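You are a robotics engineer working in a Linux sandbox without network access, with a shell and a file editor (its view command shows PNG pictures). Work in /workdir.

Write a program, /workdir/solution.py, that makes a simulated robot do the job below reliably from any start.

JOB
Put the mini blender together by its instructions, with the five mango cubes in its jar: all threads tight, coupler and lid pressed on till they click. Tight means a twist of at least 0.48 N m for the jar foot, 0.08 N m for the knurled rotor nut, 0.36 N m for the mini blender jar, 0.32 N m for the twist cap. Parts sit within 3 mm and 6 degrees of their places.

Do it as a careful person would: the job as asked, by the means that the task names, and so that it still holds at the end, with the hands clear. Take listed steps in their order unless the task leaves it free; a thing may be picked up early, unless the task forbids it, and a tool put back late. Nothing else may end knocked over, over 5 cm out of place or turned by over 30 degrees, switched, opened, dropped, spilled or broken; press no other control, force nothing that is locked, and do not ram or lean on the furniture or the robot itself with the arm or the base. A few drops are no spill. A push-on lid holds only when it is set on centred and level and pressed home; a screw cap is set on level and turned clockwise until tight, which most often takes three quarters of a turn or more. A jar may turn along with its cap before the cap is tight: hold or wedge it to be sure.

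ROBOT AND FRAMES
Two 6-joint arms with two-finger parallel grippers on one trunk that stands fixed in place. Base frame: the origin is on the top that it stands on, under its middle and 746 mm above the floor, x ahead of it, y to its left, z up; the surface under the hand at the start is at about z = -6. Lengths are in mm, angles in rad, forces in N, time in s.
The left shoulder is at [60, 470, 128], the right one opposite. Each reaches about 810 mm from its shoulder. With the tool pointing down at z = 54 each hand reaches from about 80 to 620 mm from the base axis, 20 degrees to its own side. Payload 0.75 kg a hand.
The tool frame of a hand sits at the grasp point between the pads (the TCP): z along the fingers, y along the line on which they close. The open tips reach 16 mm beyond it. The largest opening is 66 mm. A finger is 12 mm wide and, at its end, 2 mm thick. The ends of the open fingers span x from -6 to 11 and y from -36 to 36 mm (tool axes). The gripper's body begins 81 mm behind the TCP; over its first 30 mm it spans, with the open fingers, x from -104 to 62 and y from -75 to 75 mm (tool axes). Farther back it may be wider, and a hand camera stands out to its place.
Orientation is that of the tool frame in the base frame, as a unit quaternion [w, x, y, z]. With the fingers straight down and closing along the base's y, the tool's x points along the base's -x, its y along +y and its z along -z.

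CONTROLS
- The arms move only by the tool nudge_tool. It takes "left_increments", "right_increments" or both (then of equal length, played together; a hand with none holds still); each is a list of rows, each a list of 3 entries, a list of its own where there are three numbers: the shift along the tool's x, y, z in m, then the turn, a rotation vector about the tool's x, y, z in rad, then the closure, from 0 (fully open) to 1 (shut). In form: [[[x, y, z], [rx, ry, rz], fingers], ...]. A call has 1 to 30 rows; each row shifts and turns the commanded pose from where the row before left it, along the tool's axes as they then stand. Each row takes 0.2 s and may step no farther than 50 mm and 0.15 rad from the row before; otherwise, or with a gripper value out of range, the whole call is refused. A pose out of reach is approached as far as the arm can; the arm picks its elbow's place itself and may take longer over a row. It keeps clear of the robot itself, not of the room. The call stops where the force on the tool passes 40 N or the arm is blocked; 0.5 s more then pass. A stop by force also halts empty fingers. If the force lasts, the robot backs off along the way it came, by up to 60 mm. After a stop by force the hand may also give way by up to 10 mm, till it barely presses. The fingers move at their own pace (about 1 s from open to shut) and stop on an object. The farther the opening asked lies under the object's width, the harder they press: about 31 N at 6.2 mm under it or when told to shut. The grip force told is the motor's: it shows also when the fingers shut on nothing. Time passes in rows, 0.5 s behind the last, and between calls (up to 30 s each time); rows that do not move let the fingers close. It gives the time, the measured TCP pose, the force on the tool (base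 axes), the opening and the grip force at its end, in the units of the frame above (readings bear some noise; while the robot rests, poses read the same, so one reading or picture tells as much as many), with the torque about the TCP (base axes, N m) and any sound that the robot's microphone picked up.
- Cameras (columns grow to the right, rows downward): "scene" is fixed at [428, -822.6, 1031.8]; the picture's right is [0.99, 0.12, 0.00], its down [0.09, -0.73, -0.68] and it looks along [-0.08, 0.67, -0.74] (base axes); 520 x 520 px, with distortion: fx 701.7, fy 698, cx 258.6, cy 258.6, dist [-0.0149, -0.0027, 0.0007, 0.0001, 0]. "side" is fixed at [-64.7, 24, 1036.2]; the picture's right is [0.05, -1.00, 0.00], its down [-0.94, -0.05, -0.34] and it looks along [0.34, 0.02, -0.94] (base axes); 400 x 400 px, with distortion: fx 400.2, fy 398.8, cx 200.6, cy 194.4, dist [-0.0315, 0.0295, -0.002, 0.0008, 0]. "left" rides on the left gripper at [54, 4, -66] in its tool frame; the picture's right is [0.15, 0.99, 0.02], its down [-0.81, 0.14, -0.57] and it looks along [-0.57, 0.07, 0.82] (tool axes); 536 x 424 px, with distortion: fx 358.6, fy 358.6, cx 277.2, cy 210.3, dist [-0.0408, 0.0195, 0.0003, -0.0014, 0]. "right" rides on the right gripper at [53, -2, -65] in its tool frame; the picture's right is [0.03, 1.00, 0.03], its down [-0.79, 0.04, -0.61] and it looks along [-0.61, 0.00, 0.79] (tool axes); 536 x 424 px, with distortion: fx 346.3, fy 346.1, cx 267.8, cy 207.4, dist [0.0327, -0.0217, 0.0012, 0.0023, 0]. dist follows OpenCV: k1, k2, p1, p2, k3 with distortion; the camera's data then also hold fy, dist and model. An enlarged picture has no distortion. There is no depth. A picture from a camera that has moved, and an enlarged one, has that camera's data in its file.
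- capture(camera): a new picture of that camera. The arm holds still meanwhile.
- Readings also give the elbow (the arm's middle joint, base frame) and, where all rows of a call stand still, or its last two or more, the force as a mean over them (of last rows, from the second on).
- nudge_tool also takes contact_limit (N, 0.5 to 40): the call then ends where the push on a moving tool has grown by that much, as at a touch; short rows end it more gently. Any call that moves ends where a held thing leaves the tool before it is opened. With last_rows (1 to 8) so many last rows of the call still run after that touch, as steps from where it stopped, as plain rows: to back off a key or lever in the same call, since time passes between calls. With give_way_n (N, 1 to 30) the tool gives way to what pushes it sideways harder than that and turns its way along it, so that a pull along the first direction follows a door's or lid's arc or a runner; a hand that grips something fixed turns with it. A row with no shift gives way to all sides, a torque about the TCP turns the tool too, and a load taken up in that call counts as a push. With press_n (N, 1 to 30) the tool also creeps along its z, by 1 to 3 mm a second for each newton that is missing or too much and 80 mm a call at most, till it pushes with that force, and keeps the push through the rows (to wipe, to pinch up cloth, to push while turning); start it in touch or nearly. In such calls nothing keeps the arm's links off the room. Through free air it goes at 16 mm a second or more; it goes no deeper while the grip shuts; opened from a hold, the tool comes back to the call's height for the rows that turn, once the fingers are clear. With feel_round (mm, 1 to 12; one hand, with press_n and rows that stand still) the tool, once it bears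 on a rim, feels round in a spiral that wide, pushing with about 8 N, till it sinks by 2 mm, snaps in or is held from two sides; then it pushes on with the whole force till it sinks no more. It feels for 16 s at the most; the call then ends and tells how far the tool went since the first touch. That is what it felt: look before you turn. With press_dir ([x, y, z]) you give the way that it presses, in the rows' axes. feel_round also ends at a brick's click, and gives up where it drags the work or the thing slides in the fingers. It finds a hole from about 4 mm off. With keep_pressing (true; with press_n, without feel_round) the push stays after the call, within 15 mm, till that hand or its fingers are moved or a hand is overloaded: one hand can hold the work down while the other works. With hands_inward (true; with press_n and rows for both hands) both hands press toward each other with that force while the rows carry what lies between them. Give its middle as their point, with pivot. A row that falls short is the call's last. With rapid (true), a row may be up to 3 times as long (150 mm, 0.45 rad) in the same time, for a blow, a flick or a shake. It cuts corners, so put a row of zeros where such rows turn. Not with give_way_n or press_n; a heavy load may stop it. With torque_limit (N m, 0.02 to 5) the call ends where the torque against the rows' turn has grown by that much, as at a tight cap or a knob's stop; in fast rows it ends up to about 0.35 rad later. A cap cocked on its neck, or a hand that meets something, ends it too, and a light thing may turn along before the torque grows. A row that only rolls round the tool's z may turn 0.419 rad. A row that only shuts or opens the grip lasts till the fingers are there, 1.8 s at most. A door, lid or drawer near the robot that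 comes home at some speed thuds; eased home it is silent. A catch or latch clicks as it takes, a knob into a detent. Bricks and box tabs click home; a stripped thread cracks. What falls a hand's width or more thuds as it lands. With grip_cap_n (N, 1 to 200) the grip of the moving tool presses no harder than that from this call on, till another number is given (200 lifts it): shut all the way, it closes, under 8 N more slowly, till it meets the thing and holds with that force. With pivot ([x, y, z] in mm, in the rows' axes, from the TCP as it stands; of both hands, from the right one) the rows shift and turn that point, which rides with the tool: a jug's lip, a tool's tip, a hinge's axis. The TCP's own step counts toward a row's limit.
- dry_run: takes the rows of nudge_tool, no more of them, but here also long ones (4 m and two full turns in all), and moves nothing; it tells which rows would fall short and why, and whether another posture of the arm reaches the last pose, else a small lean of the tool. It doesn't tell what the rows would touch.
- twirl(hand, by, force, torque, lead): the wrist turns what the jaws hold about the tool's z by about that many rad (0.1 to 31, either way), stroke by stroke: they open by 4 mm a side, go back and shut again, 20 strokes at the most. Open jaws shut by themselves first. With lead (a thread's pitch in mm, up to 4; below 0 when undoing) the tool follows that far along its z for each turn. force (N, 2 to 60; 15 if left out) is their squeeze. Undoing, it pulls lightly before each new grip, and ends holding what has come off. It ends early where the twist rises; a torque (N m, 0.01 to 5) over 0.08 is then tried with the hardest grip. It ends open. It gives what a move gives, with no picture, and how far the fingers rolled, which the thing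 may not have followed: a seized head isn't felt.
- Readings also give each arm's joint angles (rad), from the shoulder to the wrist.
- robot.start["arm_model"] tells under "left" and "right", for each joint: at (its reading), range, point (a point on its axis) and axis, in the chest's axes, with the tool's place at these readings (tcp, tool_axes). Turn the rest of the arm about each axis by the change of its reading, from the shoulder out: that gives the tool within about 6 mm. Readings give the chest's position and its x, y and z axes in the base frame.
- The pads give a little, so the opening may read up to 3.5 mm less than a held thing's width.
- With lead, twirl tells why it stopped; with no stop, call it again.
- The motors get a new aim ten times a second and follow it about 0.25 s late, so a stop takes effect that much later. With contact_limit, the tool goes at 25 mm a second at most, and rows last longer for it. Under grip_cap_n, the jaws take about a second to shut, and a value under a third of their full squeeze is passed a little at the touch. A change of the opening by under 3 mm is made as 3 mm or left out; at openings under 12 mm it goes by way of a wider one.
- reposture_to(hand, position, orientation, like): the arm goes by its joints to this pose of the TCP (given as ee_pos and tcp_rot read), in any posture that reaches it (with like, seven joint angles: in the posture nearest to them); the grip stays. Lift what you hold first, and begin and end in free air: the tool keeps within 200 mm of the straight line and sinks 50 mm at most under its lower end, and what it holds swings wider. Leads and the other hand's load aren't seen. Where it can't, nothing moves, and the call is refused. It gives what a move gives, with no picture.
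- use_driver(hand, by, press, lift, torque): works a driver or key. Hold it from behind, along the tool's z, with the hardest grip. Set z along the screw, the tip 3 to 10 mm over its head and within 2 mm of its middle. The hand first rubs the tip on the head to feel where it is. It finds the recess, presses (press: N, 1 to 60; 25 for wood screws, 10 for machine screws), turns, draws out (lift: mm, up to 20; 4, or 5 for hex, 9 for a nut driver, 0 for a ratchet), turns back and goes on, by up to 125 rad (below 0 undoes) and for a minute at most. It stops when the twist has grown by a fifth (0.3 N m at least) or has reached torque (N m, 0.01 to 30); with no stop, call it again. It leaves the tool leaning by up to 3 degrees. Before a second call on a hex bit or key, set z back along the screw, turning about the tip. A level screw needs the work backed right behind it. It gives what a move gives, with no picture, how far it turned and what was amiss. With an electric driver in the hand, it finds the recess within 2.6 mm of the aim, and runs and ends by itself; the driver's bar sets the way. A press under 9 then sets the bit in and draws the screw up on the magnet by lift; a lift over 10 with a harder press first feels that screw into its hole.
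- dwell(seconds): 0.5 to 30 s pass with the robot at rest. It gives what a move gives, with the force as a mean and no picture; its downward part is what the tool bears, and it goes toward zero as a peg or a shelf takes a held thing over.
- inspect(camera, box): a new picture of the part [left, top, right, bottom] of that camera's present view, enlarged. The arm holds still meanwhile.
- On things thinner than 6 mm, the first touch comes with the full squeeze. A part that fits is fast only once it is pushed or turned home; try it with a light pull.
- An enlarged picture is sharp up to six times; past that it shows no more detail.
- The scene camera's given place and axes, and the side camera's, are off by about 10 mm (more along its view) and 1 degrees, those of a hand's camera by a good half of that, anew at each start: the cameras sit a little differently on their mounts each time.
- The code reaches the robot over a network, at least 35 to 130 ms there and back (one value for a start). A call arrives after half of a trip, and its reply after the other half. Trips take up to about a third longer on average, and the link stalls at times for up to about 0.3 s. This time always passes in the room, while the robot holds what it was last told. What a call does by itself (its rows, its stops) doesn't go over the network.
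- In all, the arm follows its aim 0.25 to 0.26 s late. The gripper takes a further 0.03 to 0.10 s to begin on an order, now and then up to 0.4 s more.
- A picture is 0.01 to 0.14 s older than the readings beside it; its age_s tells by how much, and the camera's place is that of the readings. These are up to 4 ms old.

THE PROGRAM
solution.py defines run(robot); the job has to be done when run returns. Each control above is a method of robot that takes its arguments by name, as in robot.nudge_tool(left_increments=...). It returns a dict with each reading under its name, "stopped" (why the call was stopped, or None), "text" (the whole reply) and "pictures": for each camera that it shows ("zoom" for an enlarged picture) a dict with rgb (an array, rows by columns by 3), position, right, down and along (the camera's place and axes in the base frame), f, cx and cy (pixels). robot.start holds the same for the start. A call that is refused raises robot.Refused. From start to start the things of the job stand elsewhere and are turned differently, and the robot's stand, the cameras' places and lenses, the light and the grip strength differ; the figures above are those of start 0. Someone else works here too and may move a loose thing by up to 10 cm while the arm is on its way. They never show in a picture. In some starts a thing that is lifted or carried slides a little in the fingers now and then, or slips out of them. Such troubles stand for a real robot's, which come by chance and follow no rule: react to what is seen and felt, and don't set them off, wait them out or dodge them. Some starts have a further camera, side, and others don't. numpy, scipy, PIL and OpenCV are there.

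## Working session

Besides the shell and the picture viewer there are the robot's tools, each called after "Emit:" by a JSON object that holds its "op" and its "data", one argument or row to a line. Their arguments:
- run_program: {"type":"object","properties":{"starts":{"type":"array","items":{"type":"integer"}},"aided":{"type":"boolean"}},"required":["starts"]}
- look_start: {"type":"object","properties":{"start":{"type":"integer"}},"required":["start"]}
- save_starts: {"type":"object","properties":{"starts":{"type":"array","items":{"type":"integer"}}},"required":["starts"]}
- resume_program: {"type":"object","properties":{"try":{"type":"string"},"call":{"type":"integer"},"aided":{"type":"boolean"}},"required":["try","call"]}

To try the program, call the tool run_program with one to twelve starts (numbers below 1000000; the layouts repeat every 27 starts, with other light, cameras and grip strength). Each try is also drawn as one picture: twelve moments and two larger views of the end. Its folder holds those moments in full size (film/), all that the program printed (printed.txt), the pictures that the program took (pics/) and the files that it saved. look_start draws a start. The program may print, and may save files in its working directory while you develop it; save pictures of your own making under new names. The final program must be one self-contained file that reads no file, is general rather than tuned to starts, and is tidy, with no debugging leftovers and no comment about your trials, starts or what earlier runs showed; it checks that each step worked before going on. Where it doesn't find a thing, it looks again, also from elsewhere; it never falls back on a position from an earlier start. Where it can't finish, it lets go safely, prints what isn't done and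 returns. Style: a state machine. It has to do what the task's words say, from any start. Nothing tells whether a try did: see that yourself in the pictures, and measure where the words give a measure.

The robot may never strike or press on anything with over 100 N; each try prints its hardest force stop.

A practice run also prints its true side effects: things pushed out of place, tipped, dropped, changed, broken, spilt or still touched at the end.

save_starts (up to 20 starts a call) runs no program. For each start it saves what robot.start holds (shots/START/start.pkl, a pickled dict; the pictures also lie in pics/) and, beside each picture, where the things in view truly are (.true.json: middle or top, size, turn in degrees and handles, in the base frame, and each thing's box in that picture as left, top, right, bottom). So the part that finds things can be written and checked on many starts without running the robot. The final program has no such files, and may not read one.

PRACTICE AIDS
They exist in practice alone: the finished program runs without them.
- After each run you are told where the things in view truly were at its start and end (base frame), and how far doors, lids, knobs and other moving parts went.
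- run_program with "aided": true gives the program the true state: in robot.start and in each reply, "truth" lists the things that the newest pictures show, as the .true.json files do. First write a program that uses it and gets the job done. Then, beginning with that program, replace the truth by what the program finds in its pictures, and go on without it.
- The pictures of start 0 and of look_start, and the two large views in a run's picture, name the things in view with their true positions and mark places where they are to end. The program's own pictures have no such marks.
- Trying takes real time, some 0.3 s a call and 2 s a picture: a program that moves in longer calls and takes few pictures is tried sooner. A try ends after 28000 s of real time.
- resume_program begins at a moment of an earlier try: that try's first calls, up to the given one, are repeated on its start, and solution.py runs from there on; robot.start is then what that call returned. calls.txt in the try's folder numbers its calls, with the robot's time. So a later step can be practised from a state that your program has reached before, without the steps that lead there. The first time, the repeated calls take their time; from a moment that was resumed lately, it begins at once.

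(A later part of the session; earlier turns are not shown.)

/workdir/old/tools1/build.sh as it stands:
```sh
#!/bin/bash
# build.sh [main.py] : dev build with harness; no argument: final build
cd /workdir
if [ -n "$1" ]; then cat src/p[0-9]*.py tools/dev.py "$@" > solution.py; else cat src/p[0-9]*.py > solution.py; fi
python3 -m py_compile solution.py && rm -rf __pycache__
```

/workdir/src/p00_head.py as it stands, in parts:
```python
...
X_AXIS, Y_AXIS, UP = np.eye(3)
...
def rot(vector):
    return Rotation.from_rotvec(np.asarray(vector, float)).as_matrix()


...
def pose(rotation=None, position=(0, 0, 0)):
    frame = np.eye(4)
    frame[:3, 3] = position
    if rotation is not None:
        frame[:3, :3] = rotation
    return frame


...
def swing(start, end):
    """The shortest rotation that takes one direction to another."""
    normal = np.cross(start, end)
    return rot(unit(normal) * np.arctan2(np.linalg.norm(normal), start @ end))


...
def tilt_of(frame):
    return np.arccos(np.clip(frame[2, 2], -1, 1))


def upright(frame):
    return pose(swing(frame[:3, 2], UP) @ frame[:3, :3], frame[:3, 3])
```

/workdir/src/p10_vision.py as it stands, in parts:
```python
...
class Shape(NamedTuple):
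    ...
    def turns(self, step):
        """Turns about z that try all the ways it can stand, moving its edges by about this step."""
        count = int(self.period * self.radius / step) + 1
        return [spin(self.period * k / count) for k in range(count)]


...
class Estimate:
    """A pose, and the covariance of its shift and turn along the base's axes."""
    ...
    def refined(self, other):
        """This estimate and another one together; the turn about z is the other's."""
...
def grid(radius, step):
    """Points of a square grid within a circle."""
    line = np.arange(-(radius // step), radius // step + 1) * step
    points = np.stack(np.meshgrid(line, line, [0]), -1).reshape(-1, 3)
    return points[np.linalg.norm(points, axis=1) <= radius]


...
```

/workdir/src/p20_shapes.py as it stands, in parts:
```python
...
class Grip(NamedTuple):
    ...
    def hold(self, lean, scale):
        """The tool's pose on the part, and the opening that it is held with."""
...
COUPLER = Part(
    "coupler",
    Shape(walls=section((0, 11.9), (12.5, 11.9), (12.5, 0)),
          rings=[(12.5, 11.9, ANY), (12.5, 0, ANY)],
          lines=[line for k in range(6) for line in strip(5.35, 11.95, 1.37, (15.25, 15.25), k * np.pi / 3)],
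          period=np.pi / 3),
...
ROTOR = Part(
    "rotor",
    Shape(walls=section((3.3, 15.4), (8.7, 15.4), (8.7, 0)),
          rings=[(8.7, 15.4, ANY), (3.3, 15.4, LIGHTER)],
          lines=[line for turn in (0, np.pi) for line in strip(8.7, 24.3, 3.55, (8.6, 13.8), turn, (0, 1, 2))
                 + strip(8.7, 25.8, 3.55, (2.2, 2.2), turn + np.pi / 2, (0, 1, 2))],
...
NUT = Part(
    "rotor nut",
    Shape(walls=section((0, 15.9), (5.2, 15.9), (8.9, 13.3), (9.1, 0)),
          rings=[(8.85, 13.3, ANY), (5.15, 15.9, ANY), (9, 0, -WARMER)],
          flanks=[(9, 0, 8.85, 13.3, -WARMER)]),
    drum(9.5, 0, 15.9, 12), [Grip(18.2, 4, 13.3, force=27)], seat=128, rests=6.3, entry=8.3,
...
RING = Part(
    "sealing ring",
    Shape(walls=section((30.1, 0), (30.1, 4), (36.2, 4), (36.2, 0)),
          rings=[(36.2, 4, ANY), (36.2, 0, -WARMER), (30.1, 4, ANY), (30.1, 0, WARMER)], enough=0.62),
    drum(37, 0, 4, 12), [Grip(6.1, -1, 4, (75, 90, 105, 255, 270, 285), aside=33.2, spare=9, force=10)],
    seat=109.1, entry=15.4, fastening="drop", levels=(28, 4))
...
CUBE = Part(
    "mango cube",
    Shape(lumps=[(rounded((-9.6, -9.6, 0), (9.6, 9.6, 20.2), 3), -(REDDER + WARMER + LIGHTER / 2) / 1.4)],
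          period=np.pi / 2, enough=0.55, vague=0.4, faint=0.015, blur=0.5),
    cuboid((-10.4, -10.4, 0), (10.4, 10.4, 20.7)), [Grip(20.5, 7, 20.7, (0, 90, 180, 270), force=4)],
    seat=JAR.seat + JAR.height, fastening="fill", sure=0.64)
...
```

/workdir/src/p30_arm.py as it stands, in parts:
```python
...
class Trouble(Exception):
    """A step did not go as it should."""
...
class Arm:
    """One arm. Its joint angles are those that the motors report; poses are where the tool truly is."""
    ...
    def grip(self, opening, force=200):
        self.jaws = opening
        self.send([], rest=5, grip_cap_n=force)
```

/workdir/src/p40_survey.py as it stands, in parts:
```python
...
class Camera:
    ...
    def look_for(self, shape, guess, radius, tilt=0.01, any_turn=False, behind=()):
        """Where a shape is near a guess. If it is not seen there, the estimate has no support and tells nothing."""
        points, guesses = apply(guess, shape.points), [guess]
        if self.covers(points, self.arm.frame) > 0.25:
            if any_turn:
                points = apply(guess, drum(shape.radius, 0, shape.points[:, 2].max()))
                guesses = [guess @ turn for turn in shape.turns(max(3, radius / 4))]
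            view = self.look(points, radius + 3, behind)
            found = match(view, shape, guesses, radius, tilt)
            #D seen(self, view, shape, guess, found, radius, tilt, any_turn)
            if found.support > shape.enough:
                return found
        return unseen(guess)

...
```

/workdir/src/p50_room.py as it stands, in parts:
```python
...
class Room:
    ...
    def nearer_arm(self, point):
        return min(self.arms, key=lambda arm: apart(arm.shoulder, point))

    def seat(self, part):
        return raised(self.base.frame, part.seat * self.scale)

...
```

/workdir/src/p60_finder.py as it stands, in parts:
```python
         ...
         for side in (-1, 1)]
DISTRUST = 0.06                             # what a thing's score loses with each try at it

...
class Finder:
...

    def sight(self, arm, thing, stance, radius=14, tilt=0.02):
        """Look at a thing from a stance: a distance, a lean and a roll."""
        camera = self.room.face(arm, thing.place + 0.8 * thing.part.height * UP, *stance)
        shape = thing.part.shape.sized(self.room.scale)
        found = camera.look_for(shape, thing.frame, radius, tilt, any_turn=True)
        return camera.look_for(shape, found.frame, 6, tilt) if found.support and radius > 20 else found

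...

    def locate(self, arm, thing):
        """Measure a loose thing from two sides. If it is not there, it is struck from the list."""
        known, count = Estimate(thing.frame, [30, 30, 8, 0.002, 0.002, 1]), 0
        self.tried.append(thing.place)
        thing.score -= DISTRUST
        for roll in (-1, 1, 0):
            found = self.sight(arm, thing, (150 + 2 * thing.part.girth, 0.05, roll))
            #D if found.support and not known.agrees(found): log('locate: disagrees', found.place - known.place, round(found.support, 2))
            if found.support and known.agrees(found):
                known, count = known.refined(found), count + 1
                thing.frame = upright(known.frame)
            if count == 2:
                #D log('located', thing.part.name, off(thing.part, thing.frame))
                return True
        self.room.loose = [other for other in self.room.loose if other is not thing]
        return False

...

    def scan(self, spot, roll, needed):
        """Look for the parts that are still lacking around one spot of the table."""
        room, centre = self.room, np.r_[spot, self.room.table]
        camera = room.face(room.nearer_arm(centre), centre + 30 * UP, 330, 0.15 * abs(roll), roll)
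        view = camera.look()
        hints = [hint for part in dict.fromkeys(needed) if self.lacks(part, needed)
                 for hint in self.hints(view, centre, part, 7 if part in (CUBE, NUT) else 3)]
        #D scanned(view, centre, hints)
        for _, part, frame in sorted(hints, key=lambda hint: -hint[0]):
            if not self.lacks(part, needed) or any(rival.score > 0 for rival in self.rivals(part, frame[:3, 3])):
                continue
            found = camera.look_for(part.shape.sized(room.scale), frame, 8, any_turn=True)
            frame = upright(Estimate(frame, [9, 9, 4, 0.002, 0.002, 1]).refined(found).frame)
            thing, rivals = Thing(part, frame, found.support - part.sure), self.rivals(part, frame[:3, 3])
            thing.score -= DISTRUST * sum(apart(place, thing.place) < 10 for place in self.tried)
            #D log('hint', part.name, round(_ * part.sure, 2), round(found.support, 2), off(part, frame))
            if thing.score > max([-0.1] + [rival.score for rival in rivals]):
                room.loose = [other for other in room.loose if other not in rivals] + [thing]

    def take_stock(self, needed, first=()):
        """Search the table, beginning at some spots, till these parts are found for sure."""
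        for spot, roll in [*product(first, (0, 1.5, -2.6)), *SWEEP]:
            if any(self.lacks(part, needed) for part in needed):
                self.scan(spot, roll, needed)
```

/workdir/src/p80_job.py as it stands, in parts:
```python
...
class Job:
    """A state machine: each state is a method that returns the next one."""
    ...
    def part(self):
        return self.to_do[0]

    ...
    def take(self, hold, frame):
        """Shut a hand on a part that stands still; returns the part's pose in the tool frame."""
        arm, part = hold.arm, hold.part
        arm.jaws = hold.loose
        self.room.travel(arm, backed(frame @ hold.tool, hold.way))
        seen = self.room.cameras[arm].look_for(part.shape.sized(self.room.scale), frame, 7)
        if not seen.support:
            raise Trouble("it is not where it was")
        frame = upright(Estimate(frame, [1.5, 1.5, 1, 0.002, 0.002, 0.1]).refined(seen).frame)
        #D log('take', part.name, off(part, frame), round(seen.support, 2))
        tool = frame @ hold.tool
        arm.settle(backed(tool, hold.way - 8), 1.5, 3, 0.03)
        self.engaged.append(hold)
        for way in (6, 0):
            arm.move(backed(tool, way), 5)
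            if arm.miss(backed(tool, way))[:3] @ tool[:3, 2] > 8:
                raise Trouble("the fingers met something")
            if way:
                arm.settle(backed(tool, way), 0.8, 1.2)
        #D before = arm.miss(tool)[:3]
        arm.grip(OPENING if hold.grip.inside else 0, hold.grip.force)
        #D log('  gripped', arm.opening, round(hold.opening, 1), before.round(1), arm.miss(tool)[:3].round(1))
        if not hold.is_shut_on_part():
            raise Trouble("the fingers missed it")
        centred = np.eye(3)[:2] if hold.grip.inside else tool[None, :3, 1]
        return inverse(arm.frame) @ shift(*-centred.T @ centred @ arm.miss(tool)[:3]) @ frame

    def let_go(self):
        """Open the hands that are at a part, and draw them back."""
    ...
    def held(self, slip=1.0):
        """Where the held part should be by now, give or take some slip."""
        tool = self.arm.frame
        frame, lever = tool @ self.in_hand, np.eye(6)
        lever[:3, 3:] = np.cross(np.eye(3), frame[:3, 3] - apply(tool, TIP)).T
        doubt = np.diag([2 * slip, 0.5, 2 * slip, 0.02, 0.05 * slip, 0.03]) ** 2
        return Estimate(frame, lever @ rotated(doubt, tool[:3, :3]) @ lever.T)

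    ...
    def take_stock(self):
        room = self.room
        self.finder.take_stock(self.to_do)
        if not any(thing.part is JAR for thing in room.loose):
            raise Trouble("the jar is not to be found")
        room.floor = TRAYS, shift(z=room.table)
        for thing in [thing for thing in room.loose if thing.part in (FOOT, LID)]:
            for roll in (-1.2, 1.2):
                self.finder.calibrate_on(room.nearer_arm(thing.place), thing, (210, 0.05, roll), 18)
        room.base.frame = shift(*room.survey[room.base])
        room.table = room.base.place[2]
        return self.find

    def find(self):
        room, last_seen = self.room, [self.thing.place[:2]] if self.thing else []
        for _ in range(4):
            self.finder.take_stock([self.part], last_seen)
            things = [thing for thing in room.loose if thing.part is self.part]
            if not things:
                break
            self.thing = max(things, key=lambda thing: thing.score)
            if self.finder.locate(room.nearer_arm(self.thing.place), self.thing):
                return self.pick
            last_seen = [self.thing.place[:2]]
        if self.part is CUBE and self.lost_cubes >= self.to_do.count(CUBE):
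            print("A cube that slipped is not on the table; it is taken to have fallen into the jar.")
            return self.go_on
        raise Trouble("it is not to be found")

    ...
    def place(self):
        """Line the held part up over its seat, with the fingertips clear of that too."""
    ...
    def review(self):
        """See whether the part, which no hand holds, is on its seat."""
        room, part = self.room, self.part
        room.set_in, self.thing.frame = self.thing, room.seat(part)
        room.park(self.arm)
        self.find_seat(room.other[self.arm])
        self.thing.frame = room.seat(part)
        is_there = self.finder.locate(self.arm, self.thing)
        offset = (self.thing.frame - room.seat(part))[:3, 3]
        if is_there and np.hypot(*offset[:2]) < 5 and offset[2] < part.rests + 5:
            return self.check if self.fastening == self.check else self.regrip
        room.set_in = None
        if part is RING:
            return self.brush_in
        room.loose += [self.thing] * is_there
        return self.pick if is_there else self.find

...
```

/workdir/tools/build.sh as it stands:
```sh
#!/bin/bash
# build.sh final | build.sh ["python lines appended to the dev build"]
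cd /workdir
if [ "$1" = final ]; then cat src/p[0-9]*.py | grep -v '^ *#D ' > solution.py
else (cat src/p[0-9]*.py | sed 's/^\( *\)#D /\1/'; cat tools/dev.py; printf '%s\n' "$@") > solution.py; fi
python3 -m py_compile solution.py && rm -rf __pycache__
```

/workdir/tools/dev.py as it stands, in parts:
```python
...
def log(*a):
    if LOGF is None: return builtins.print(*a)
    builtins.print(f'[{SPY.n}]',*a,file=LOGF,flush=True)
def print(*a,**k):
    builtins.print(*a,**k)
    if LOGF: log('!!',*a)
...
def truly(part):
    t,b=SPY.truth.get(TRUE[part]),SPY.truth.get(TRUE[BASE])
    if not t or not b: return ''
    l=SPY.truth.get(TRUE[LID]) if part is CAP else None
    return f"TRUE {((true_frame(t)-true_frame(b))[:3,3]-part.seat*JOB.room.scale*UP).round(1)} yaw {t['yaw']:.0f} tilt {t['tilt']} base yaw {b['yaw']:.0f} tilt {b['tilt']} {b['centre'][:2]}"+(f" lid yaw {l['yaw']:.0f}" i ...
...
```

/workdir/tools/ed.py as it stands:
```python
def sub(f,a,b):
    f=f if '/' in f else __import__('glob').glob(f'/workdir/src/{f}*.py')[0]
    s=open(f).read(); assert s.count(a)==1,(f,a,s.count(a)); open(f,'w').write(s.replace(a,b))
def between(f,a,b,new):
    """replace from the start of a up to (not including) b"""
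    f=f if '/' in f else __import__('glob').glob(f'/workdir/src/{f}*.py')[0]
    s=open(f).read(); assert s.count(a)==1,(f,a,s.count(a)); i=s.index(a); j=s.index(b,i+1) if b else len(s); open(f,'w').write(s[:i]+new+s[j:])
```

```bash
cd /workdir && python3 - <<'E'
exec(open('/workdir/tools/ed.py').read())
sub('p00','''def upright(frame):
    return pose(swing(frame[:3, 2], UP) @ frame[:3, :3], frame[:3, 3])
''','''def upright(frame):
    return pose(swing(frame[:3, 2], UP) @ frame[:3, :3], frame[:3, 3])


def at_rest(frame):
    """The pose of a thing that lies on something: upright, unless it is clearly tilted."""
    return frame if tilt_of(frame) > 0.06 else upright(frame)
''')
sub('p40','''                guesses = [guess @ turn for turn in shape.turns(max(3, radius / 4))]
''','''                guesses = [guess @ pose(rot(slant)) @ turn
                           for slant in grid(tilt, 0.21) for turn in shape.turns(max(3, radius / 4))]
''')
sub('p60','''DISTRUST = 0.06 ''','''LEVEL, ASLANT = 0.002, 0.3                  # how far a thing may be tilted: as it was laid out, and after a fall
DISTRUST = 0.06 ''')
sub('p60','''    def sight(self, arm, thing, stance, radius=14, tilt=0.02):''','''    def sight(self, arm, thing, stance, radius, tilt):''')
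sub('p60','''    def locate(self, arm, thing):''','''    def locate(self, arm, thing, tilt):''')
sub('p60','''[30, 30, 8, 0.002, 0.002, 1]''','''[30, 30, 8, tilt, tilt, 1]''')
sub('p60','''(150 + 2 * thing.part.girth, 0.05, roll))''','''(150 + 2 * thing.part.girth, 0.05, roll), 14, max(tilt, 0.02))''')
sub('p60','''thing.frame = upright(known.frame)''','''thing.frame = at_rest(known.frame)''')
sub('p60','''    def scan(self, spot, roll, needed):''','''    def scan(self, spot, roll, needed, tilt):''')
sub('p60','''frame, 8, any_turn=True)
            frame = upright(Estimate(frame, [9, 9, 4, 0.002, 0.002, 1]).refined(found).frame)''','''frame, 8, max(tilt, 0.01), any_turn=True)
            frame = at_rest(Estimate(frame, [9, 9, 4, tilt, tilt, 1]).refined(found).frame)''')
sub('p60','''    def take_stock(self, needed, first=()):''','''    def take_stock(self, needed, tilt, first=()):''')
sub('p60','''self.scan(spot, roll, needed)''','''self.scan(spot, roll, needed, tilt)''')
sub('p80','''self.finder.take_stock(self.to_do)''','''self.finder.take_stock(self.to_do, LEVEL)''')
sub('p80','''self.finder.take_stock([self.part], last_seen)''','''self.finder.take_stock([self.part], ASLANT, last_seen)''')
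sub('p80','''            if self.finder.locate(room.nearer_arm(self.thing.place), self.thing):''','''            tilt = ASLANT if tilt_of(self.thing.frame) > LEVEL else LEVEL
            if self.finder.locate(room.nearer_arm(self.thing.place), self.thing, tilt):''')
sub('p80','''frame = upright(Estimate(frame, [1.5, 1.5, 1,''','''frame = at_rest(Estimate(frame, [1.5, 1.5, 1,''')
sub('p80','''        is_there = self.finder.locate(self.arm, self.thing)
        offset = (self.thing.frame - room.seat(part))[:3, 3]
        if is_there and np.hypot(*offset[:2]) < 5 and offset[2] < part.rests + 5:''','''        is_there = any(self.finder.locate(self.arm, self.thing, tilt) for tilt in (LEVEL, ASLANT))
        offset = (self.thing.frame - room.seat(part))[:3, 3] + part.girth * tilt_of(self.thing.frame) * UP
        if is_there and np.hypot(*offset[:2]) < 5 and offset[2] < part.rests + 5:''')
E
cat exp/brush.py; cat tools/tw.sh; for s in 102 92 98; do tools/tw.sh 059_start$s jar | cut -c1-420; echo; done
```

```text
_place=Job.place
def place(self):
    nxt=_place(self)
    if self.part is RING and not self.troubles:
        T=shift(*4.5*heading(self.room.base.place[0]*7))@self.arm.frame
        self.arm.move(T,3); self.arm.settle(T)
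    return nxt
Job.place=place
MOST_TROUBLES=3
#!/bin/bash
# tw.sh run part
r=$1; a=$(grep "== $2:lower" /workdir/runs/$r/dev.txt | head -1 | sed -E 's/\[([0-9]+)\].*/\1/'); b=$(grep "== $2:go_on" /workdir/runs/$r/dev.txt | head -1 | sed -E 's/\[([0-9]+)\].*/\1/'); awk -v a=$a -v b=${b:-9999} '{n=substr($1,2)+0; if(n>=a && n<=b) print}' /workdir/runs/$r/dev.txt | grep -e plan -e stroke -e ' tight' -e loose -e gripped -e '!!' | sed -E 's/ +/ /g; s/\), \(/ /g; s/, /@/g; s/\(.... hand\).*measured one//; s/0\.([0-9]+@)/.\1/g'
[678] plan turn jar left lean 0.6 grip 82.4 merit 1.1943951023931954
[693] gripped 42.2 45.7 [1.6 0.3 2.5] [ 0.5 -0.4 1.9]
[695] stroke 51 stopped in row 3  turned 4 M [-0.22 -0.15 -0.15] 44.2 [-2.3 -0.7 3.8] TRUE [-1.8 0.8 2.2] yaw 170 tilt 0 base yaw 61 tilt 0 [407.0@35.0]
[721] loose [(.33@5 .28@6 .31@8 .27@9 .26@10 .26@12 .28@13 .23@14 .28@16 .26@17 .24@18 .2@19 .3@20 .24@22 .24@23 .22@24 .24@26 .23@26 .23@28 .22@29 .1@30 .19@31 .21@33 .17@35 .16@35)] 44.5 TRUE [-1. 0.9 2.2] yaw 139 tilt 1 base yaw 61 tilt 1 [406.0@36.0]
[724] stroke 37 None turned 127 M [ 0.36 -0.32 0.08] 44.9 [0.6 3. 2.9] TRUE [0.4 0.5 1.2] yaw 47 tilt 0 base yaw 61 tilt 0 [406.0@35.0]
[730] plan turn jar left lean 0.6 grip 82.4 merit 1.1943951023931954
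[741] gripped 44.9 45.7 [ 0.3 -0.1 0. ] [-0.4 0.2 0.1]
[743] stroke 52 stopped in row 4  turned 134 M [-0.03 0.34 -0.05] 45.2 [-0.8 -1.6 1.7] TRUE [-0.2 1.1 1.2] yaw 40 tilt 0 base yaw 61 tilt 0 [406.0@35.0]
[769] loose [(.3@135 .25@137 .28@138 .24@139 .34@140 .25@142 .28@143 .31@144 .29@145 .26@147 .26@147 .15@149 .29@150 .25@152 .24@153 .21@154 .23@156 .25@156 .24@158 .2@159 .21@161 .19@162 .22@163 .18@164 .19@166)] 46.2 TRUE [-1.2 -0.2 1.2] yaw 10 tilt 1 base yaw 61 tilt 1 [406.0@36.0]
[772] stroke 37 None turned 258 M [ 0.11 -0.36 0.28] 46.6 [-6.3 -1.7 1.2] TRUE [-0.3 -0.6 0.2] yaw -83 tilt 0 base yaw 54 tilt 0 [401.0@34.0]
[778] plan turn jar left lean 0.4 grip 82.4 merit 0.6994687637389401
[786] gripped 45.2 50.7 [ 0.1 -1.6 3. ] [ 0.1 -1.1 4.1]
[788] stroke 14 stopped in row 3  turned 262 M [-0.06 -0.12 -0.16] 45.6 [-0.6 0.1 0.6] TRUE [ 0. -0.5 0.2] yaw -87 tilt 0 base yaw 55 tilt 0 [40.0@34.0]
[795] loose [(.14@263 .18@265 .18@266 .15@267 .16@268 .16@270)] 46.2 TRUE [-0.7 0.5 0.2] yaw -94 tilt 1 base yaw 55 tilt 1 [40.0@34.0]
[797] stroke 14 stopped in row 11  turned 293 M [ 0.22 0.43 -0.3 ] 47.6 [-10.2 -0.3 1.1] TRUE [ 0.1 -0.4 -0.3] yaw -116 tilt 0 base yaw 45 tilt 0 [391.0@32.0]
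[815] tight [(.24@293 .34@294 .42@296 .33@297 .28@299 .14@301 .16@302 .23@302 .49@303 .48@305 .49@306 .6@307 .62@308 .65@309 .61@310 .67@311 .68@312)] 49.0 TRUE [ 1.1 -0.9 0.2] yaw -135 tilt 1 base yaw 29 tilt 1 [386.0@37.0]

[658] plan turn jar left lean 0.6 grip 82.4 merit 1.1943951023931954
[666] gripped 42.9 44.5 [-1. 0. 0.6] [-1.2 0.1 1.2]
[668] stroke 51 stopped in row 4  turned 6 M [-0.16 -0.09 -0.17] 43.2 [ 0.2 -0.3 2.8] TRUE [-0.2 -0.5 2.8] yaw -172 tilt 0 base yaw -120 tilt 0 [373.0@9.0]
[691] loose [(.2@7 .3@8 .29@10 .26@11 .24@12 .23@13 .18@15 .3@16 .23@17 .22@19 .22@20 .25@21 .25@22 .21@24 .23@25 .24@26 .17@28 .19@29 .22@30 .18@31 .18@33 .2@34)] 43.8 TRUE [-2. 1.1 2.3] yaw 161 tilt 1 base yaw -120 tilt 1 [373.0@9.0]
[694] stroke 38 None turned 129 M [ 0.09 -0.23 0.17] 44.8 [-6.8 -0.7 3.1] TRUE [-0.3 -0.4 1.8] yaw 66 tilt 0 base yaw -127 tilt 0 [366.0@7.0]
[700] plan turn jar left lean 0.6 grip 82.4 merit 1.2816615649929117
[707] gripped 43.5 44.5 [-0.2 -0.2 0.4] [-0.3 -0.1 0.8]
[710] stroke 52 None turned 259 M [ 0.25 -0.44 0.16] 44.2 [-0.5 -0.7 0.8] TRUE [-0.2 0. 0.8] yaw -63 tilt 0 base yaw -127 tilt 0 [366.0@6.0]
[716] plan turn jar left lean 0.4 grip 82.4 merit 0.6871755403845929
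[722] gripped 45.4 49.5 [-0.3 -0.2 0.6] [-1.4 0. 3.5]
[724] stroke 14 stopped in row 3  turned 261 M [-0.06 -0.08 -0.13] 45.4 [ 0.2 -0.3 0.2] TRUE [-0.6 0.3 0.8] yaw -65 tilt 0 base yaw -127 tilt 0 [366.0@6.0]
[731] loose [(.11@261 .18@263 .19@264 .06@265 .16@266 .17@267)] 45.8 TRUE [-0.6 1.1 0.8] yaw -72 tilt 1 base yaw -127 tilt 0 [365.0@6.0]
[733] stroke 14 stopped in row 9  turned 284 M [ 0.22 0.29 -0.08] 46.4 [-4.3 -0.2 0.7] TRUE [-0.6 -0. 0.3] yaw -88 tilt 1 base yaw -130 tilt 0 [363.0@6.0]
[740] loose [(.11@285 .15@286 .18@287 .21@289 .16@291 .12@293)] 46.7 TRUE [-0.1 0.9 0.3] yaw -96 tilt 0 base yaw -136 tilt 0 [357.0@5.0]
[742] stroke 14 stopped in row 4  turned 298 M [ 0.19 0.48 -0.32] 47.0 [-13. -0.8 0.8] TRUE [ 0.4 -0.3 -0.2] yaw -101 tilt 0 base yaw -139 tilt 0 [354.0@6.0]
[747] tight [(.19@298 .49@298 .66@300 .69@301)] 47.4 TRUE [ 0. -0.5 -0.2] yaw -103 tilt 0 base yaw -142 tilt 0 [355.0@7.0]

[513] plan turn jar left lean 0.1 grip 82.4 merit 2.7297932657906436
[522] gripped 51.5 52.2 [0.2 0.5 0.2] [-0.7 0. 0.3]
[524] stroke 96 stopped in row 8  turned 16 M [ 0.45 0.11 -0.09] 51.7 [-0.3 -1.1 2.5] TRUE [-0.5 0.5 2.6] yaw 30 tilt 0 base yaw 76 tilt 0 [355.0@78.0]
[531] loose [(.11@17 .1@18 .12@20 .12@21 .14@22 .0@24)] 51.7 TRUE [-0.6 0.9 3.1] yaw 22 tilt 0 base yaw 75 tilt 0 [354.0@78.0]
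[535] stroke 87 None turned 240 M [ 0.18 -0.16 0.04] 52.4 [-2.8 1.2 0.9] TRUE [0.5 0.7 0.1] yaw 167 tilt 0 base yaw 74 tilt 0 [352.0@77.0]
[542] plan turn jar left lean 0.0 grip 82.4 merit 1.6104279117476747
[549] gripped 53.2 51.8 [ 0.2 0.4 -1.5] [ 0. 0.5 -2.3]
[551] stroke 17 None turned 282 M [ 0.02 -0.19 0.22] 53.2 [-3.9 -1.8 0. ] TRUE [0.2 0.6 0.6] yaw 126 tilt 0 base yaw 69 tilt 0 [349.0@76.0]
[563] tight [(.09@282 .12@284 .26@284 .33@286 .24@288 .38@289 .47@290 .42@292 .55@292 .55@294 .79@294)] 53.6 TRUE [ 0.4 -0.5 0.1] yaw 113 tilt 0 base yaw 60 tilt 0 [341.0@76.0]
```

```bash
cd /workdir && cat > exp/drop.py <<'E'
_go=Arm.go; RNG=None
def go(self,path,**k):
    global RNG
    job=globals().get('JOB')
    if job and job.to_do and job.carried and not job.troubles and self is job.arm and len(path)>8 and STATE in('place','fill') and (job.part is not CUBE or job.to_do.count(CUBE)>3):
        RNG=RNG or np.random.default_rng(int(abs(job.room.base.place[0])*1000))
        _go(self,path[:int(len(path)*RNG.uniform(.2,1))],**k)
        self.grip(job.hold.loose); self.grip(0)
        log('DROP',job.part.name,'from',job.held().place.round(0)-job.room.base.place.round(0),truly(job.part))
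        raise Trouble('dropped on purpose: left the tool')
    _go(self,path,**k)
Arm.go=go
_screw=Job.screw
def screw(self):
    if self.part is NUT:
        self.let_go(); return self.go_on
    return _screw(self)
Job.screw=screw
_find=Job.find
def find(self):
    try: return _find(self)
    except Trouble as t:
        if 'to be found' not in str(t): raise
        print('GIVEN UP',self.part.name,truly(self.part))
        return self.go_on if self.part in (COUPLER,ROTOR,NUT,RING,CUBE) else self.finish
Job.find=find
E
tools/build.sh "$(cat exp/drop.py)"
```

```text
(no output)
```

Emit:
{"op": "run_program", "data": {
  "starts": [1,2,3,4,5,6,7,12],
  "aided": true
}}

```text
start 1: the program ran to its end; ended at 1363 s after 595 calls; force stops 0; side effects: none; picture: runs/060_start1/film.png
truly, at the start (base frame, mm): mini blender base middle [315.0, 88.0, 43.0], turned 100.0 degrees; four-winged rotor middle [282.0, 394.0, 7.0], turned -156.0 degrees; sealing ring middle [429.0, 393.0, 24.0], turned 77.0 degrees; mango cube middle [279.0, -289.0, 17.0], turned -31.0 degrees; mango cube middle [315.0, 331.0, 9.0], turned 89.0 degrees; mango cube middle [326.0, -282.0, 17.0], turned -90.0 degrees; mango cube middle [280.0, -250.0, 17.0], turned -104.0 degrees; mango cube middle [152.0, -254.0, 5.0], turned 67.0 degrees; drive coupler middle [270.0, 253.0, 7.0], turned 90.0 degrees; jar foot middle [436.0, 268.0, 24.0], turned 10.0 degrees; knurled rotor nut middle [340.0, -232.0, 15.0], turned 108.0 degrees; mini blender jar middle [450.0, -186.0, 63.0], turned 136.0 degrees; mini blender lid middle [294.0, -135.0, 14.0], turned -166.0 degrees; twist cap middle [448.0, -309.0, 12.0], turned 149.0 degrees; small fruit board middle [320.0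, -270.0, 3.0], turned 89.0 degrees; blender jar tray middle [366.0, -203.0, 2.0], turned -91.0 degrees
truly, at the end (base frame, mm): mini blender base middle [315.0, 88.0, 43.0], turned 99.0 degrees; four-winged rotor middle [282.0, 395.0, 7.0], turned -156.0 degrees; sealing ring middle [429.0, 393.0, 24.0], turned 77.0 degrees; mango cube middle [279.0, -289.0, 17.0], turned -31.0 degrees; mango cube middle [315.0, 331.0, 9.0], turned 89.0 degrees; mango cube middle [326.0, -282.0, 17.0], turned -90.0 degrees; mango cube middle [280.0, -250.0, 17.0], turned -104.0 degrees; mango cube middle [152.0, -254.0, 5.0], turned 67.0 degrees; drive coupler middle [312.0, 72.0, 91.0], turned 160.0 degrees; jar foot middle [318.0, 91.0, 108.0], turned 3.0 degrees; knurled rotor nut middle [340.0, -232.0, 15.0], turned 108.0 degrees; mini blender jar middle [450.0, -186.0, 63.0], turned 136.0 degrees; mini blender lid middle [294.0, -135.0, 14.0], turned -166.0 degrees; twist cap middle [448.0, -309.0, 12.0], turned 149.0 degrees; blender parts tray middle [354.0, 338.0, 9.0], turned -91.0 degrees; small fruit board middle [320.0, -270.0, 3.0], turned 89.0 degrees
coupler, place: dropped on purpose: left the tool
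GIVEN UP coupler TRUE [-7.  18.   0.7] yaw -157 tilt 90 base yaw 100 tilt 0 [315.0, 88.0]
jar foot, place: dropped on purpose: left the tool
jar foot, regrip: it is not where it was
jar foot, screw: it does not get tight
jar foot, pick: it is not where it was
jar foot, pick: it is not where it was
jar foot, regrip: it is not where it was
jar foot, regrip: it is not where it was
jar foot, pick: it is not where it was
jar foot, regrip: it is not where it was
jar foot, regrip: it is not where it was
Not done: jar foot, rotor, rotor nut, sealing ring, jar, mango cube, mango cube, mango cube, mango cube, mango cube, lid, twist cap

start 2: the program ran to its end; ended at 2604 s after 1276 calls; force stops 0; side effects: none; picture: runs/060_start2/film.png
truly, at the start (base frame, mm): mini blender base middle [383.0, 36.0, 46.0], turned -122.0 degrees; four-winged rotor middle [336.0, 348.0, 10.0], turned 140.0 degrees; sealing ring middle [473.0, 309.0, 28.0], turned 89.0 degrees; mango cube middle [204.0, -379.0, 21.0], turned 5.0 degrees; mango cube middle [327.0, 252.0, 13.0], turned 51.0 degrees; mango cube middle [244.0, -374.0, 21.0], turned -95.0 degrees; mango cube middle [251.0, -333.0, 21.0], turned 21.0 degrees; mango cube middle [308.0, -319.0, 21.0], turned 49.0 degrees; drive coupler middle [302.0, 216.0, 10.0], turned -88.0 degrees; jar foot middle [444.0, 194.0, 27.0], turned -132.0 degrees; knurled rotor nut middle [211.0, -341.0, 18.0], turned -56.0 degrees; mini blender jar middle [357.0, -191.0, 66.0], turned -40.0 degrees; mini blender lid middle [212.0, -224.0, 18.0], turned -12.0 degrees; twist cap middle [406.0, -323.0, 16.0], turned -115.0 degrees; blender jar tray middle [290.0, -271.0, 6.0], turned -75.0 degrees; small fruit board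 middle [260.0, -344.0, 7.0], turned 105.0 degrees
truly, at the end (base frame, mm): mini blender base middle [383.0, 37.0, 46.0], turned -122.0 degrees; four-winged rotor middle [382.0, 37.0, 116.0], turned 31.0 degrees; sealing ring middle [473.0, 309.0, 28.0], turned 89.0 degrees; mango cube middle [204.0, -379.0, 21.0], turned 5.0 degrees; mango cube middle [327.0, 252.0, 13.0], turned 51.0 degrees; mango cube middle [244.0, -374.0, 21.0], turned -95.0 degrees; mango cube middle [251.0, -333.0, 21.0], turned 21.0 degrees; mango cube middle [308.0, -319.0, 21.0], turned 49.0 degrees; drive coupler middle [302.0, 276.0, 10.0], turned -65.0 degrees; jar foot middle [383.0, 37.0, 106.0], turned 93.0 degrees; knurled rotor nut middle [256.0, -187.0, 11.0], turned 154.0 degrees; mini blender jar middle [357.0, -191.0, 66.0], turned -40.0 degrees; mini blender lid middle [211.0, -228.0, 18.0], turned -12.0 degrees; twist cap middle [406.0, -323.0, 16.0], turned -115.0 degrees; small fruit board middle [260.0, -344.0, 7.0], turned 105.0 degrees; blender jar tray middle [290.0, -271.0, 6.0], turned -75.0 degrees
coupler, place: dropped on purpose: left the tool
GIVEN UP coupler TRUE [-81.  240.  -79.4] yaw -65 tilt 180 base yaw -122 tilt 0 [383.0, 36.0]
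jar foot, place: dropped on purpose: left the tool
rotor, place: dropped on purpose: left the tool
rotor nut, place: dropped on purpose: left the tool
rotor nut, lower: it does not go in
rotor nut, lower: it does not go in
rotor nut, lower: it does not go in
rotor nut, lower: it does not go in
rotor nut, place: the arm does not reach its seat this way
rotor nut, lower: it does not go in
rotor nut, place: the arm does not reach its seat this way
Not done: rotor nut, sealing ring, jar, mango cube, mango cube, mango cube, mango cube, mango cube, lid, twist cap

start 3: the program ran to its end; ended at 1978 s after 813 calls; force stops 6, the hardest at 49 N; side effects: none; picture: runs/060_start3/film.png
truly, at the start (base frame, mm): mini blender base middle [307.0, -11.0, 47.0], turned -145.0 degrees; four-winged rotor middle [330.0, 305.0, 10.0], turned -21.0 degrees; sealing ring middle [460.0, 300.0, 28.0], turned -99.0 degrees; mango cube middle [208.0, -372.0, 20.0], turned 134.0 degrees; mango cube middle [213.0, -319.0, 20.0], turned -100.0 degrees; mango cube middle [250.0, -325.0, 20.0], turned 141.0 degrees; mango cube middle [346.0, 231.0, 13.0], turned 60.0 degrees; mango cube middle [133.0, -294.0, 9.0], turned -112.0 degrees; drive coupler middle [278.0, 179.0, 10.0], turned -81.0 degrees; jar foot middle [444.0, 185.0, 28.0], turned -114.0 degrees; knurled rotor nut middle [268.0, -369.0, 18.0], turned 135.0 degrees; mini blender jar middle [414.0, -250.0, 68.0], turned -54.0 degrees; mini blender lid middle [253.0, -227.0, 18.0], turned 175.0 degrees; twist cap middle [410.0, -371.0, 16.0], turned 161.0 degrees; blender jar tray middle [318.0, -279.0, 5.0], turned -95.0 degrees; small fruit board middle [259.0, -349.0, 6.0], turned 84.0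 degrees
truly, at the end (base frame, mm): mini blender base middle [307.0, -11.0, 47.0], turned -145.0 degrees; four-winged rotor middle [330.0, 295.0, 10.0], turned -20.0 degrees; sealing ring middle [460.0, 291.0, 28.0], turned -98.0 degrees; mango cube middle [208.0, -372.0, 20.0], turned 134.0 degrees; mango cube middle [213.0, -319.0, 20.0], turned -100.0 degrees; mango cube middle [250.0, -325.0, 20.0], turned 141.0 degrees; mango cube middle [347.0, 221.0, 13.0], turned 61.0 degrees; mango cube middle [133.0, -294.0, 9.0], turned -112.0 degrees; drive coupler middle [316.0, 113.0, 6.0], turned -15.0 degrees; jar foot middle [446.0, 177.0, 28.0], turned -113.0 degrees; knurled rotor nut middle [268.0, -369.0, 18.0], turned 135.0 degrees; mini blender jar middle [414.0, -250.0, 68.0], turned -54.0 degrees; mini blender lid middle [253.0, -227.0, 18.0], turned 175.0 degrees; twist cap middle [410.0, -371.0, 16.0], turned 161.0 degrees; small fruit board middle [259.0, -349.0, 6.0], turned 84.0 degrees; blender jar tray middle [318.0, -279.0, 5.0], turned -95.0 degrees
coupler, place: dropped on purpose: left the tool
coupler, pick: stopped in row 3 (left hand): the force on the tool passed its limit at 40 N (the readings are from after the stop); the commanded pose is now the measured one
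coupler, pick: the fingers met something
coupler, pick: stopped in row 3 (left hand): the force on the tool passed its limit at 49 N (the readings are from after the stop); the commanded pose is now the measured one
coupler, pick: stopped in row 2 (left hand): the force on the tool passed its limit at 40 N (the readings are from after the stop); the commanded pose is now the measured one
coupler, pick: stopped in row 3 (left hand): the force on the tool passed its limit at 42 N (the readings are from after the stop); the commanded pose is now the measured one
coupler, pick: stopped in row 3 (left hand): the force on the tool passed its limit at 41 N (the readings are from after the stop); the commanded pose is now the measured one
coupler, pick: stopped in row 3 (left hand): the force on the tool passed its limit at 40 N (the readings are from after the stop); the commanded pose is now the measured one
coupler, pick: the fingers met something
coupler, pick: the hand met something
Not done: coupler, jar foot, rotor, rotor nut, sealing ring, jar, mango cube, mango cube, mango cube, mango cube, mango cube, lid, twist cap

start 4: the program ran to its end; ended at 3556 s after 1477 calls; force stops 0; side effects: none; picture: runs/060_start4/film.png
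truly, at the start (base frame, mm): mini blender base middle [367.0, 54.0, 45.0], turned 142.0 degrees; four-winged rotor middle [276.0, 364.0, 9.0], turned 63.0 degrees; sealing ring middle [425.0, 350.0, 27.0], turned 87.0 degrees; mango cube middle [178.0, -322.0, 20.0], turned 114.0 degrees; mango cube middle [190.0, -271.0, 20.0], turned -19.0 degrees; mango cube middle [291.0, 307.0, 12.0], turned 146.0 degrees; mango cube middle [256.0, -261.0, 20.0], turned -109.0 degrees; mango cube middle [111.0, -240.0, 8.0], turned -8.0 degrees; drive coupler middle [260.0, 248.0, 9.0], turned 179.0 degrees; jar foot middle [414.0, 219.0, 26.0], turned 54.0 degrees; knurled rotor nut middle [256.0, -327.0, 18.0], turned 129.0 degrees; mini blender jar middle [381.0, -181.0, 66.0], turned -38.0 degrees; mini blender lid middle [244.0, -162.0, 17.0], turned -122.0 degrees; twist cap middle [367.0, -327.0, 15.0], turned -75.0 degrees; mini blender leaflet middle [586.0, 0.0, 140.0], turned -95.0 degrees; blender jar tray middle [300.0, -233.0, 5.0], turned -93.0 degrees
truly, at the end (base frame, mm): mini blender base middle [366.0, 54.0, 45.0], turned 142.0 degrees; four-winged rotor middle [331.0, 164.0, 6.0], turned -180.0 degrees; sealing ring middle [425.0, 351.0, 27.0], turned 87.0 degrees; mango cube middle [177.0, -337.0, 20.0], turned 114.0 degrees; mango cube middle [189.0, -287.0, 20.0], turned -18.0 degrees; mango cube middle [291.0, 308.0, 12.0], turned 146.0 degrees; mango cube middle [255.0, -275.0, 20.0], turned -109.0 degrees; mango cube middle [111.0, -240.0, 8.0], turned -8.0 degrees; drive coupler middle [366.0, 54.0, 89.0], turned 129.0 degrees; jar foot middle [366.0, 54.0, 106.0], turned 122.0 degrees; knurled rotor nut middle [317.0, -99.0, 6.0], turned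 92.0 degrees; mini blender jar middle [378.0, -194.0, 66.0], turned -37.0 degrees; mini blender lid middle [242.0, -176.0, 17.0], turned -121.0 degrees; twist cap middle [367.0, -340.0, 15.0], turned -74.0 degrees; blender parts tray middle [345.0, 302.0, 11.0], turned -97.0 degrees; small fruit board middle [248.0, -311.0, 6.0], turned 87.0 degrees
coupler, place: dropped on purpose: left the tool
jar foot, place: dropped on purpose: left the tool
rotor, place: dropped on purpose: left the tool
rotor, pick: it is not where it was
rotor, pick: it is not where it was
GIVEN UP rotor TRUE [ -35.   110.  -110.8] yaw -180 tilt 177 base yaw 142 tilt 0 [366.0, 54.0]
rotor nut, place: dropped on purpose: left the tool
rotor nut, pick: the fingers met something
rotor nut, lower: it does not go in
rotor nut, lower: it does not go in
rotor nut, find: there is no place to look from
rotor nut, find: there is no place to look from
rotor nut, lower: it does not go in
rotor nut, pick: no hand gets at it
Not done: rotor nut, sealing ring, jar, mango cube, mango cube, mango cube, mango cube, mango cube, lid, twist cap

start 5: the program ran to its end; ended at 1457 s after 578 calls; force stops 0; side effects: mb jar on the floor; picture: runs/060_start5/film.png
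truly, at the start (base frame, mm): mini blender base middle [353.0, 67.0, 43.0], turned -34.0 degrees; four-winged rotor middle [258.0, 418.0, 6.0], turned -77.0 degrees; sealing ring middle [405.0, 414.0, 25.0], turned -80.0 degrees; mango cube middle [292.0, 325.0, 9.0], turned 36.0 degrees; mango cube middle [409.0, -270.0, 16.0], turned 19.0 degrees; mango cube middle [367.0, -223.0, 16.0], turned 30.0 degrees; mango cube middle [362.0, -277.0, 16.0], turned 114.0 degrees; mango cube middle [220.0, -314.0, 5.0], turned 29.0 degrees; drive coupler middle [233.0, 288.0, 6.0], turned 5.0 degrees; jar foot middle [428.0, 300.0, 24.0], turned 7.0 degrees; knurled rotor nut middle [427.0, -237.0, 14.0], turned 168.0 degrees; mini blender jar middle [463.0, -123.0, 65.0], turned -178.0 degrees; mini blender lid middle [331.0, -143.0, 14.0], turned 45.0 degrees; twist cap middle [502.0, -247.0, 12.0], turned 164.0 degrees; blender jar tray middle [398.0, -189.0, 1.0], turned -80.0 degrees; small fruit board middle [363.0, -256.0, 2.0], turned -84.0 degrees
truly, at the end (base frame, mm): mini blender base middle [354.0, 67.0, 43.0], turned -35.0 degrees; four-winged rotor middle [354.0, 66.0, 117.0], turned 43.0 degrees; sealing ring middle [353.0, 67.0, 108.0], turned 170.0 degrees; mango cube middle [293.0, 324.0, 9.0], turned 36.0 degrees; mango cube middle [409.0, -269.0, 16.0], turned 19.0 degrees; mango cube middle [367.0, -223.0, 16.0], turned 30.0 degrees; mango cube middle [362.0, -277.0, 16.0], turned 114.0 degrees; mango cube middle [220.0, -314.0, 5.0], turned 29.0 degrees; drive coupler middle [249.0, 269.0, 6.0], turned 71.0 degrees; jar foot middle [354.0, 67.0, 107.0], turned 146.0 degrees; knurled rotor nut middle [354.0, 67.0, 140.0], turned 180.0 degrees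; mini blender jar middle [-1192.0, 358.0, -711.0], turned -173.0 degrees; mini blender lid middle [331.0, -143.0, 14.0], turned 45.0 degrees; twist cap middle [502.0, -247.0, 12.0], turned 164.0 degrees; ripe mango bottle middle [327.0, -587.0, 66.0], turned 1.0 degrees; blender parts tray middle [333.0, 347.0, 8.0], turned -84.0 degrees
coupler, place: dropped on purpose: left the tool
GIVEN UP coupler TRUE [-106.   204.   -82.9] yaw 71 tilt 180 base yaw -34 tilt 0 [353.0, 67.0]
jar foot, place: dropped on purpose: left the tool
rotor, place: dropped on purpose: left the tool
rotor nut, place: dropped on purpose: left the tool
sealing ring, place: dropped on purpose: left the tool
jar, place: dropped on purpose: left the tool
jar, regrip: it is not seen on its seat
GIVEN UP jar TRUE [-1526.6   293.4  -889.1] yaw -173 tilt 89 base yaw -35 tilt 0 [354.0, 67.0]
Not done: jar, mango cube, mango cube, mango cube, mango cube, mango cube, lid, twist cap

start 6: the program ran to its end; ended at 590 s after 264 calls; force stops 0; side effects: none; picture: runs/060_start6/film.png
truly, at the start (base frame, mm): mini blender base middle [320.0, 39.0, 39.0], turned -45.0 degrees; four-winged rotor middle [260.0, 377.0, 4.0], turned -42.0 degrees; sealing ring middle [418.0, 368.0, 23.0], turned -85.0 degrees; mango cube middle [217.0, -328.0, 14.0], turned 137.0 degrees; mango cube middle [223.0, -293.0, 14.0], turned 110.0 degrees; mango cube middle [289.0, -336.0, 14.0], turned 76.0 degrees; mango cube middle [293.0, -275.0, 14.0], turned -15.0 degrees; mango cube middle [353.0, -311.0, 14.0], turned 72.0 degrees; drive coupler middle [240.0, 268.0, 4.0], turned -106.0 degrees; jar foot middle [372.0, 259.0, 21.0], turned -3.0 degrees; knurled rotor nut middle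 [276.0, 333.0, 4.0], turned 126.0 degrees; mini blender jar middle [389.0, -186.0, 59.0], turned 115.0 degrees; mini blender lid middle [255.0, -165.0, 11.0], turned -62.0 degrees; twist cap middle [401.0, -297.0, 9.0], turned 79.0 degrees; blender jar tray middle [331.0, -236.0, -1.0], turned -88.0 degrees; small fruit board middle [284.0, -302.0, 0.0], turned 92.0 degrees
truly, at the end (base frame, mm): mini blender base middle [320.0, 39.0, 39.0], turned -45.0 degrees; four-winged rotor middle [260.0, 377.0, 4.0], turned -42.0 degrees; sealing ring middle [417.0, 368.0, 23.0], turned -85.0 degrees; mango cube middle [217.0, -328.0, 14.0], turned 137.0 degrees; mango cube middle [223.0, -293.0, 14.0], turned 110.0 degrees; mango cube middle [289.0, -336.0, 14.0], turned 76.0 degrees; mango cube middle [293.0, -275.0, 14.0], turned -15.0 degrees; mango cube middle [353.0, -311.0, 14.0], turned 72.0 degrees; drive coupler middle [320.0, 39.0, 82.0], turned 47.0 degrees; jar foot middle [489.0, 236.0, 17.0], turned 89.0 degrees; knurled rotor nut middle [276.0, 333.0, 4.0], turned 126.0 degrees; mini blender jar middle [389.0, -186.0, 59.0], turned 115.0 degrees; mini blender lid middle [255.0, -165.0, 11.0], turned -62.0 degrees; twist cap middle [401.0, -297.0, 9.0], turned 79.0 degrees; small fruit board middle [284.0, -302.0, 0.0], turned 92.0 degrees; blender parts tray middle [334.0, 318.0, 7.0], turned -97.0 degrees
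coupler, place: dropped on purpose: left the tool
jar foot, place: dropped on purpose: left the tool
GIVEN UP jar foot TRUE [169.  197.  -89.1] yaw 89 tilt 163 base yaw -45 tilt 0 [320.0, 39.0]
Not done: jar foot, rotor, rotor nut, sealing ring, jar, mango cube, mango cube, mango cube, mango cube, mango cube, lid, twist cap

start 7: the program ran to its end; ended at 1938 s after 1004 calls; force stops 0; side effects: none; picture: runs/060_start7/film.png
truly, at the start (base frame, mm): mini blender base middle [294.0, -11.0, 39.0], turned 177.0 degrees; four-winged rotor middle [276.0, 337.0, 2.0], turned 75.0 degrees; sealing ring middle [427.0, 283.0, 20.0], turned 52.0 degrees; mango cube middle [159.0, -295.0, 12.0], turned 159.0 degrees; mango cube middle [176.0, -244.0, 12.0], turned -73.0 degrees; mango cube middle [216.0, -302.0, 12.0], turned 142.0 degrees; mango cube middle [225.0, -244.0, 12.0], turned -2.0 degrees; mango cube middle [54.0, -276.0, 1.0], turned -156.0 degrees; drive coupler middle [250.0, 180.0, 2.0], turned -131.0 degrees; jar foot middle [408.0, 184.0, 19.0], turned -74.0 degrees; knurled rotor nut middle [263.0, 254.0, 2.0], turned -76.0 degrees; mini blender jar middle [354.0, -190.0, 60.0], turned 122.0 degrees; mini blender lid middle [209.0, -168.0, 10.0], turned 120.0 degrees; twist cap middle [342.0, -320.0, 8.0], turned 164.0 degrees; blender jar tray middle [263.0, -228.0, -3.0], turned -95.0 degrees; small fruit board middle [211.0, -283.0, -2.0], turned 85.0 degrees
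truly, at the end (base frame, mm): mini blender base middle [294.0, -11.0, 39.0], turned 177.0 degrees; four-winged rotor middle [276.0, 337.0, 2.0], turned 75.0 degrees; sealing ring middle [438.0, 280.0, 20.0], turned 43.0 degrees; mango cube middle [159.0, -295.0, 12.0], turned 159.0 degrees; mango cube middle [176.0, -244.0, 12.0], turned -73.0 degrees; mango cube middle [216.0, -302.0, 12.0], turned 142.0 degrees; mango cube middle [225.0, -244.0, 12.0], turned -2.0 degrees; mango cube middle [54.0, -276.0, 1.0], turned -156.0 degrees; jar foot middle [296.0, -13.0, 105.0], turned 176.0 degrees; knurled rotor nut middle [263.0, 255.0, 2.0], turned -76.0 degrees; mini blender jar middle [354.0, -190.0, 60.0], turned 122.0 degrees; mini blender lid middle [209.0, -168.0, 10.0], turned 120.0 degrees; twist cap middle [342.0, -320.0, 8.0], turned 164.0 degrees; small fruit board middle [211.0, -283.0, -2.0], turned 85.0 degrees; blender parts tray middle [341.0, 243.0, 4.0], turned -103.0 degrees; blender jar tray middle [263.0, -228.0, -3.0], turned -95.0 degrees
coupler, place: dropped on purpose: left the tool
GIVEN UP coupler TRUE [ 0.  22.   1.5] yaw 27 tilt 90 base yaw 177 tilt 0 [294.0, -11.0]
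jar foot, place: dropped on purpose: left the tool
jar foot, screw: it does not get tight
jar foot, screw: it does not get tight
jar foot, regrip: it is not where it was
jar foot, lower: it does not go in
jar foot, lower: it does not go in
jar foot, lower: it does not go in
jar foot, lower: it does not go in
jar foot, regrip: it is not where it was
Not done: jar foot, rotor, rotor nut, sealing ring, jar, mango cube, mango cube, mango cube, mango cube, mango cube, lid, twist cap

start 12: the program ran to its end; ended at 789 s after 335 calls; force stops 0; side effects: none; picture: runs/060_start12/film.png
truly, at the start (base frame, mm): mini blender base middle [289.0, -16.0, 44.0], turned 40.0 degrees; four-winged rotor middle [255.0, 375.0, 7.0], turned 170.0 degrees; sealing ring middle [397.0, 340.0, 25.0], turned 73.0 degrees; mango cube middle [54.0, -282.0, 17.0], turned -8.0 degrees; mango cube middle [88.0, -232.0, 17.0], turned 155.0 degrees; mango cube middle [111.0, -285.0, 17.0], turned 147.0 degrees; mango cube middle [141.0, -248.0, 17.0], turned -75.0 degrees; mango cube middle [176.0, -286.0, 17.0], turned 128.0 degrees; drive coupler middle [213.0, 253.0, 6.0], turned -86.0 degrees; jar foot middle [353.0, 240.0, 24.0], turned -158.0 degrees; knurled rotor nut middle [266.0, 298.0, 7.0], turned 82.0 degrees; mini blender jar middle [282.0, -219.0, 65.0], turned -117.0 degrees; mini blender lid middle [128.0, -151.0, 14.0], turned 64.0 degrees; twist cap middle [234.0, -325.0, 12.0], turned -125.0 degrees; blender parts tray middle [307.0, 301.0, 9.0], turned -103.0 degrees; blender jar tray middle [182.0, -234.0, 1.0], turned -109.0 degrees
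truly, at the end (base frame, mm): mini blender base middle [289.0, -16.0, 44.0], turned 40.0 degrees; four-winged rotor middle [255.0, 375.0, 7.0], turned 170.0 degrees; sealing ring middle [397.0, 340.0, 25.0], turned 73.0 degrees; mango cube middle [54.0, -282.0, 17.0], turned -8.0 degrees; mango cube middle [88.0, -232.0, 17.0], turned 155.0 degrees; mango cube middle [111.0, -285.0, 17.0], turned 147.0 degrees; mango cube middle [141.0, -248.0, 17.0], turned -75.0 degrees; mango cube middle [176.0, -286.0, 17.0], turned 128.0 degrees; drive coupler middle [289.0, -16.0, 90.0], turned 31.0 degrees; jar foot middle [204.0, 62.0, 20.0], turned -60.0 degrees; knurled rotor nut middle [266.0, 298.0, 7.0], turned 82.0 degrees; mini blender jar middle [282.0, -219.0, 65.0], turned -117.0 degrees; mini blender lid middle [128.0, -151.0, 14.0], turned 64.0 degrees; twist cap middle [234.0, -325.0, 12.0], turned -125.0 degrees; blender parts tray middle [307.0, 301.0, 9.0], turned -103.0 degrees; blender jar tray middle [182.0, -234.0, 1.0], turned -109.0 degrees
coupler, place: dropped on purpose: left the tool
jar foot, place: dropped on purpose: left the tool
GIVEN UP jar foot TRUE [-85.   78.  -96.2] yaw -60 tilt 165 base yaw 40 tilt 0 [289.0, -16.0]
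Not done: jar foot, rotor, rotor nut, sealing ring, jar, mango cube, mango cube, mango cube, mango cube, mango cube, lid, twist cap
```

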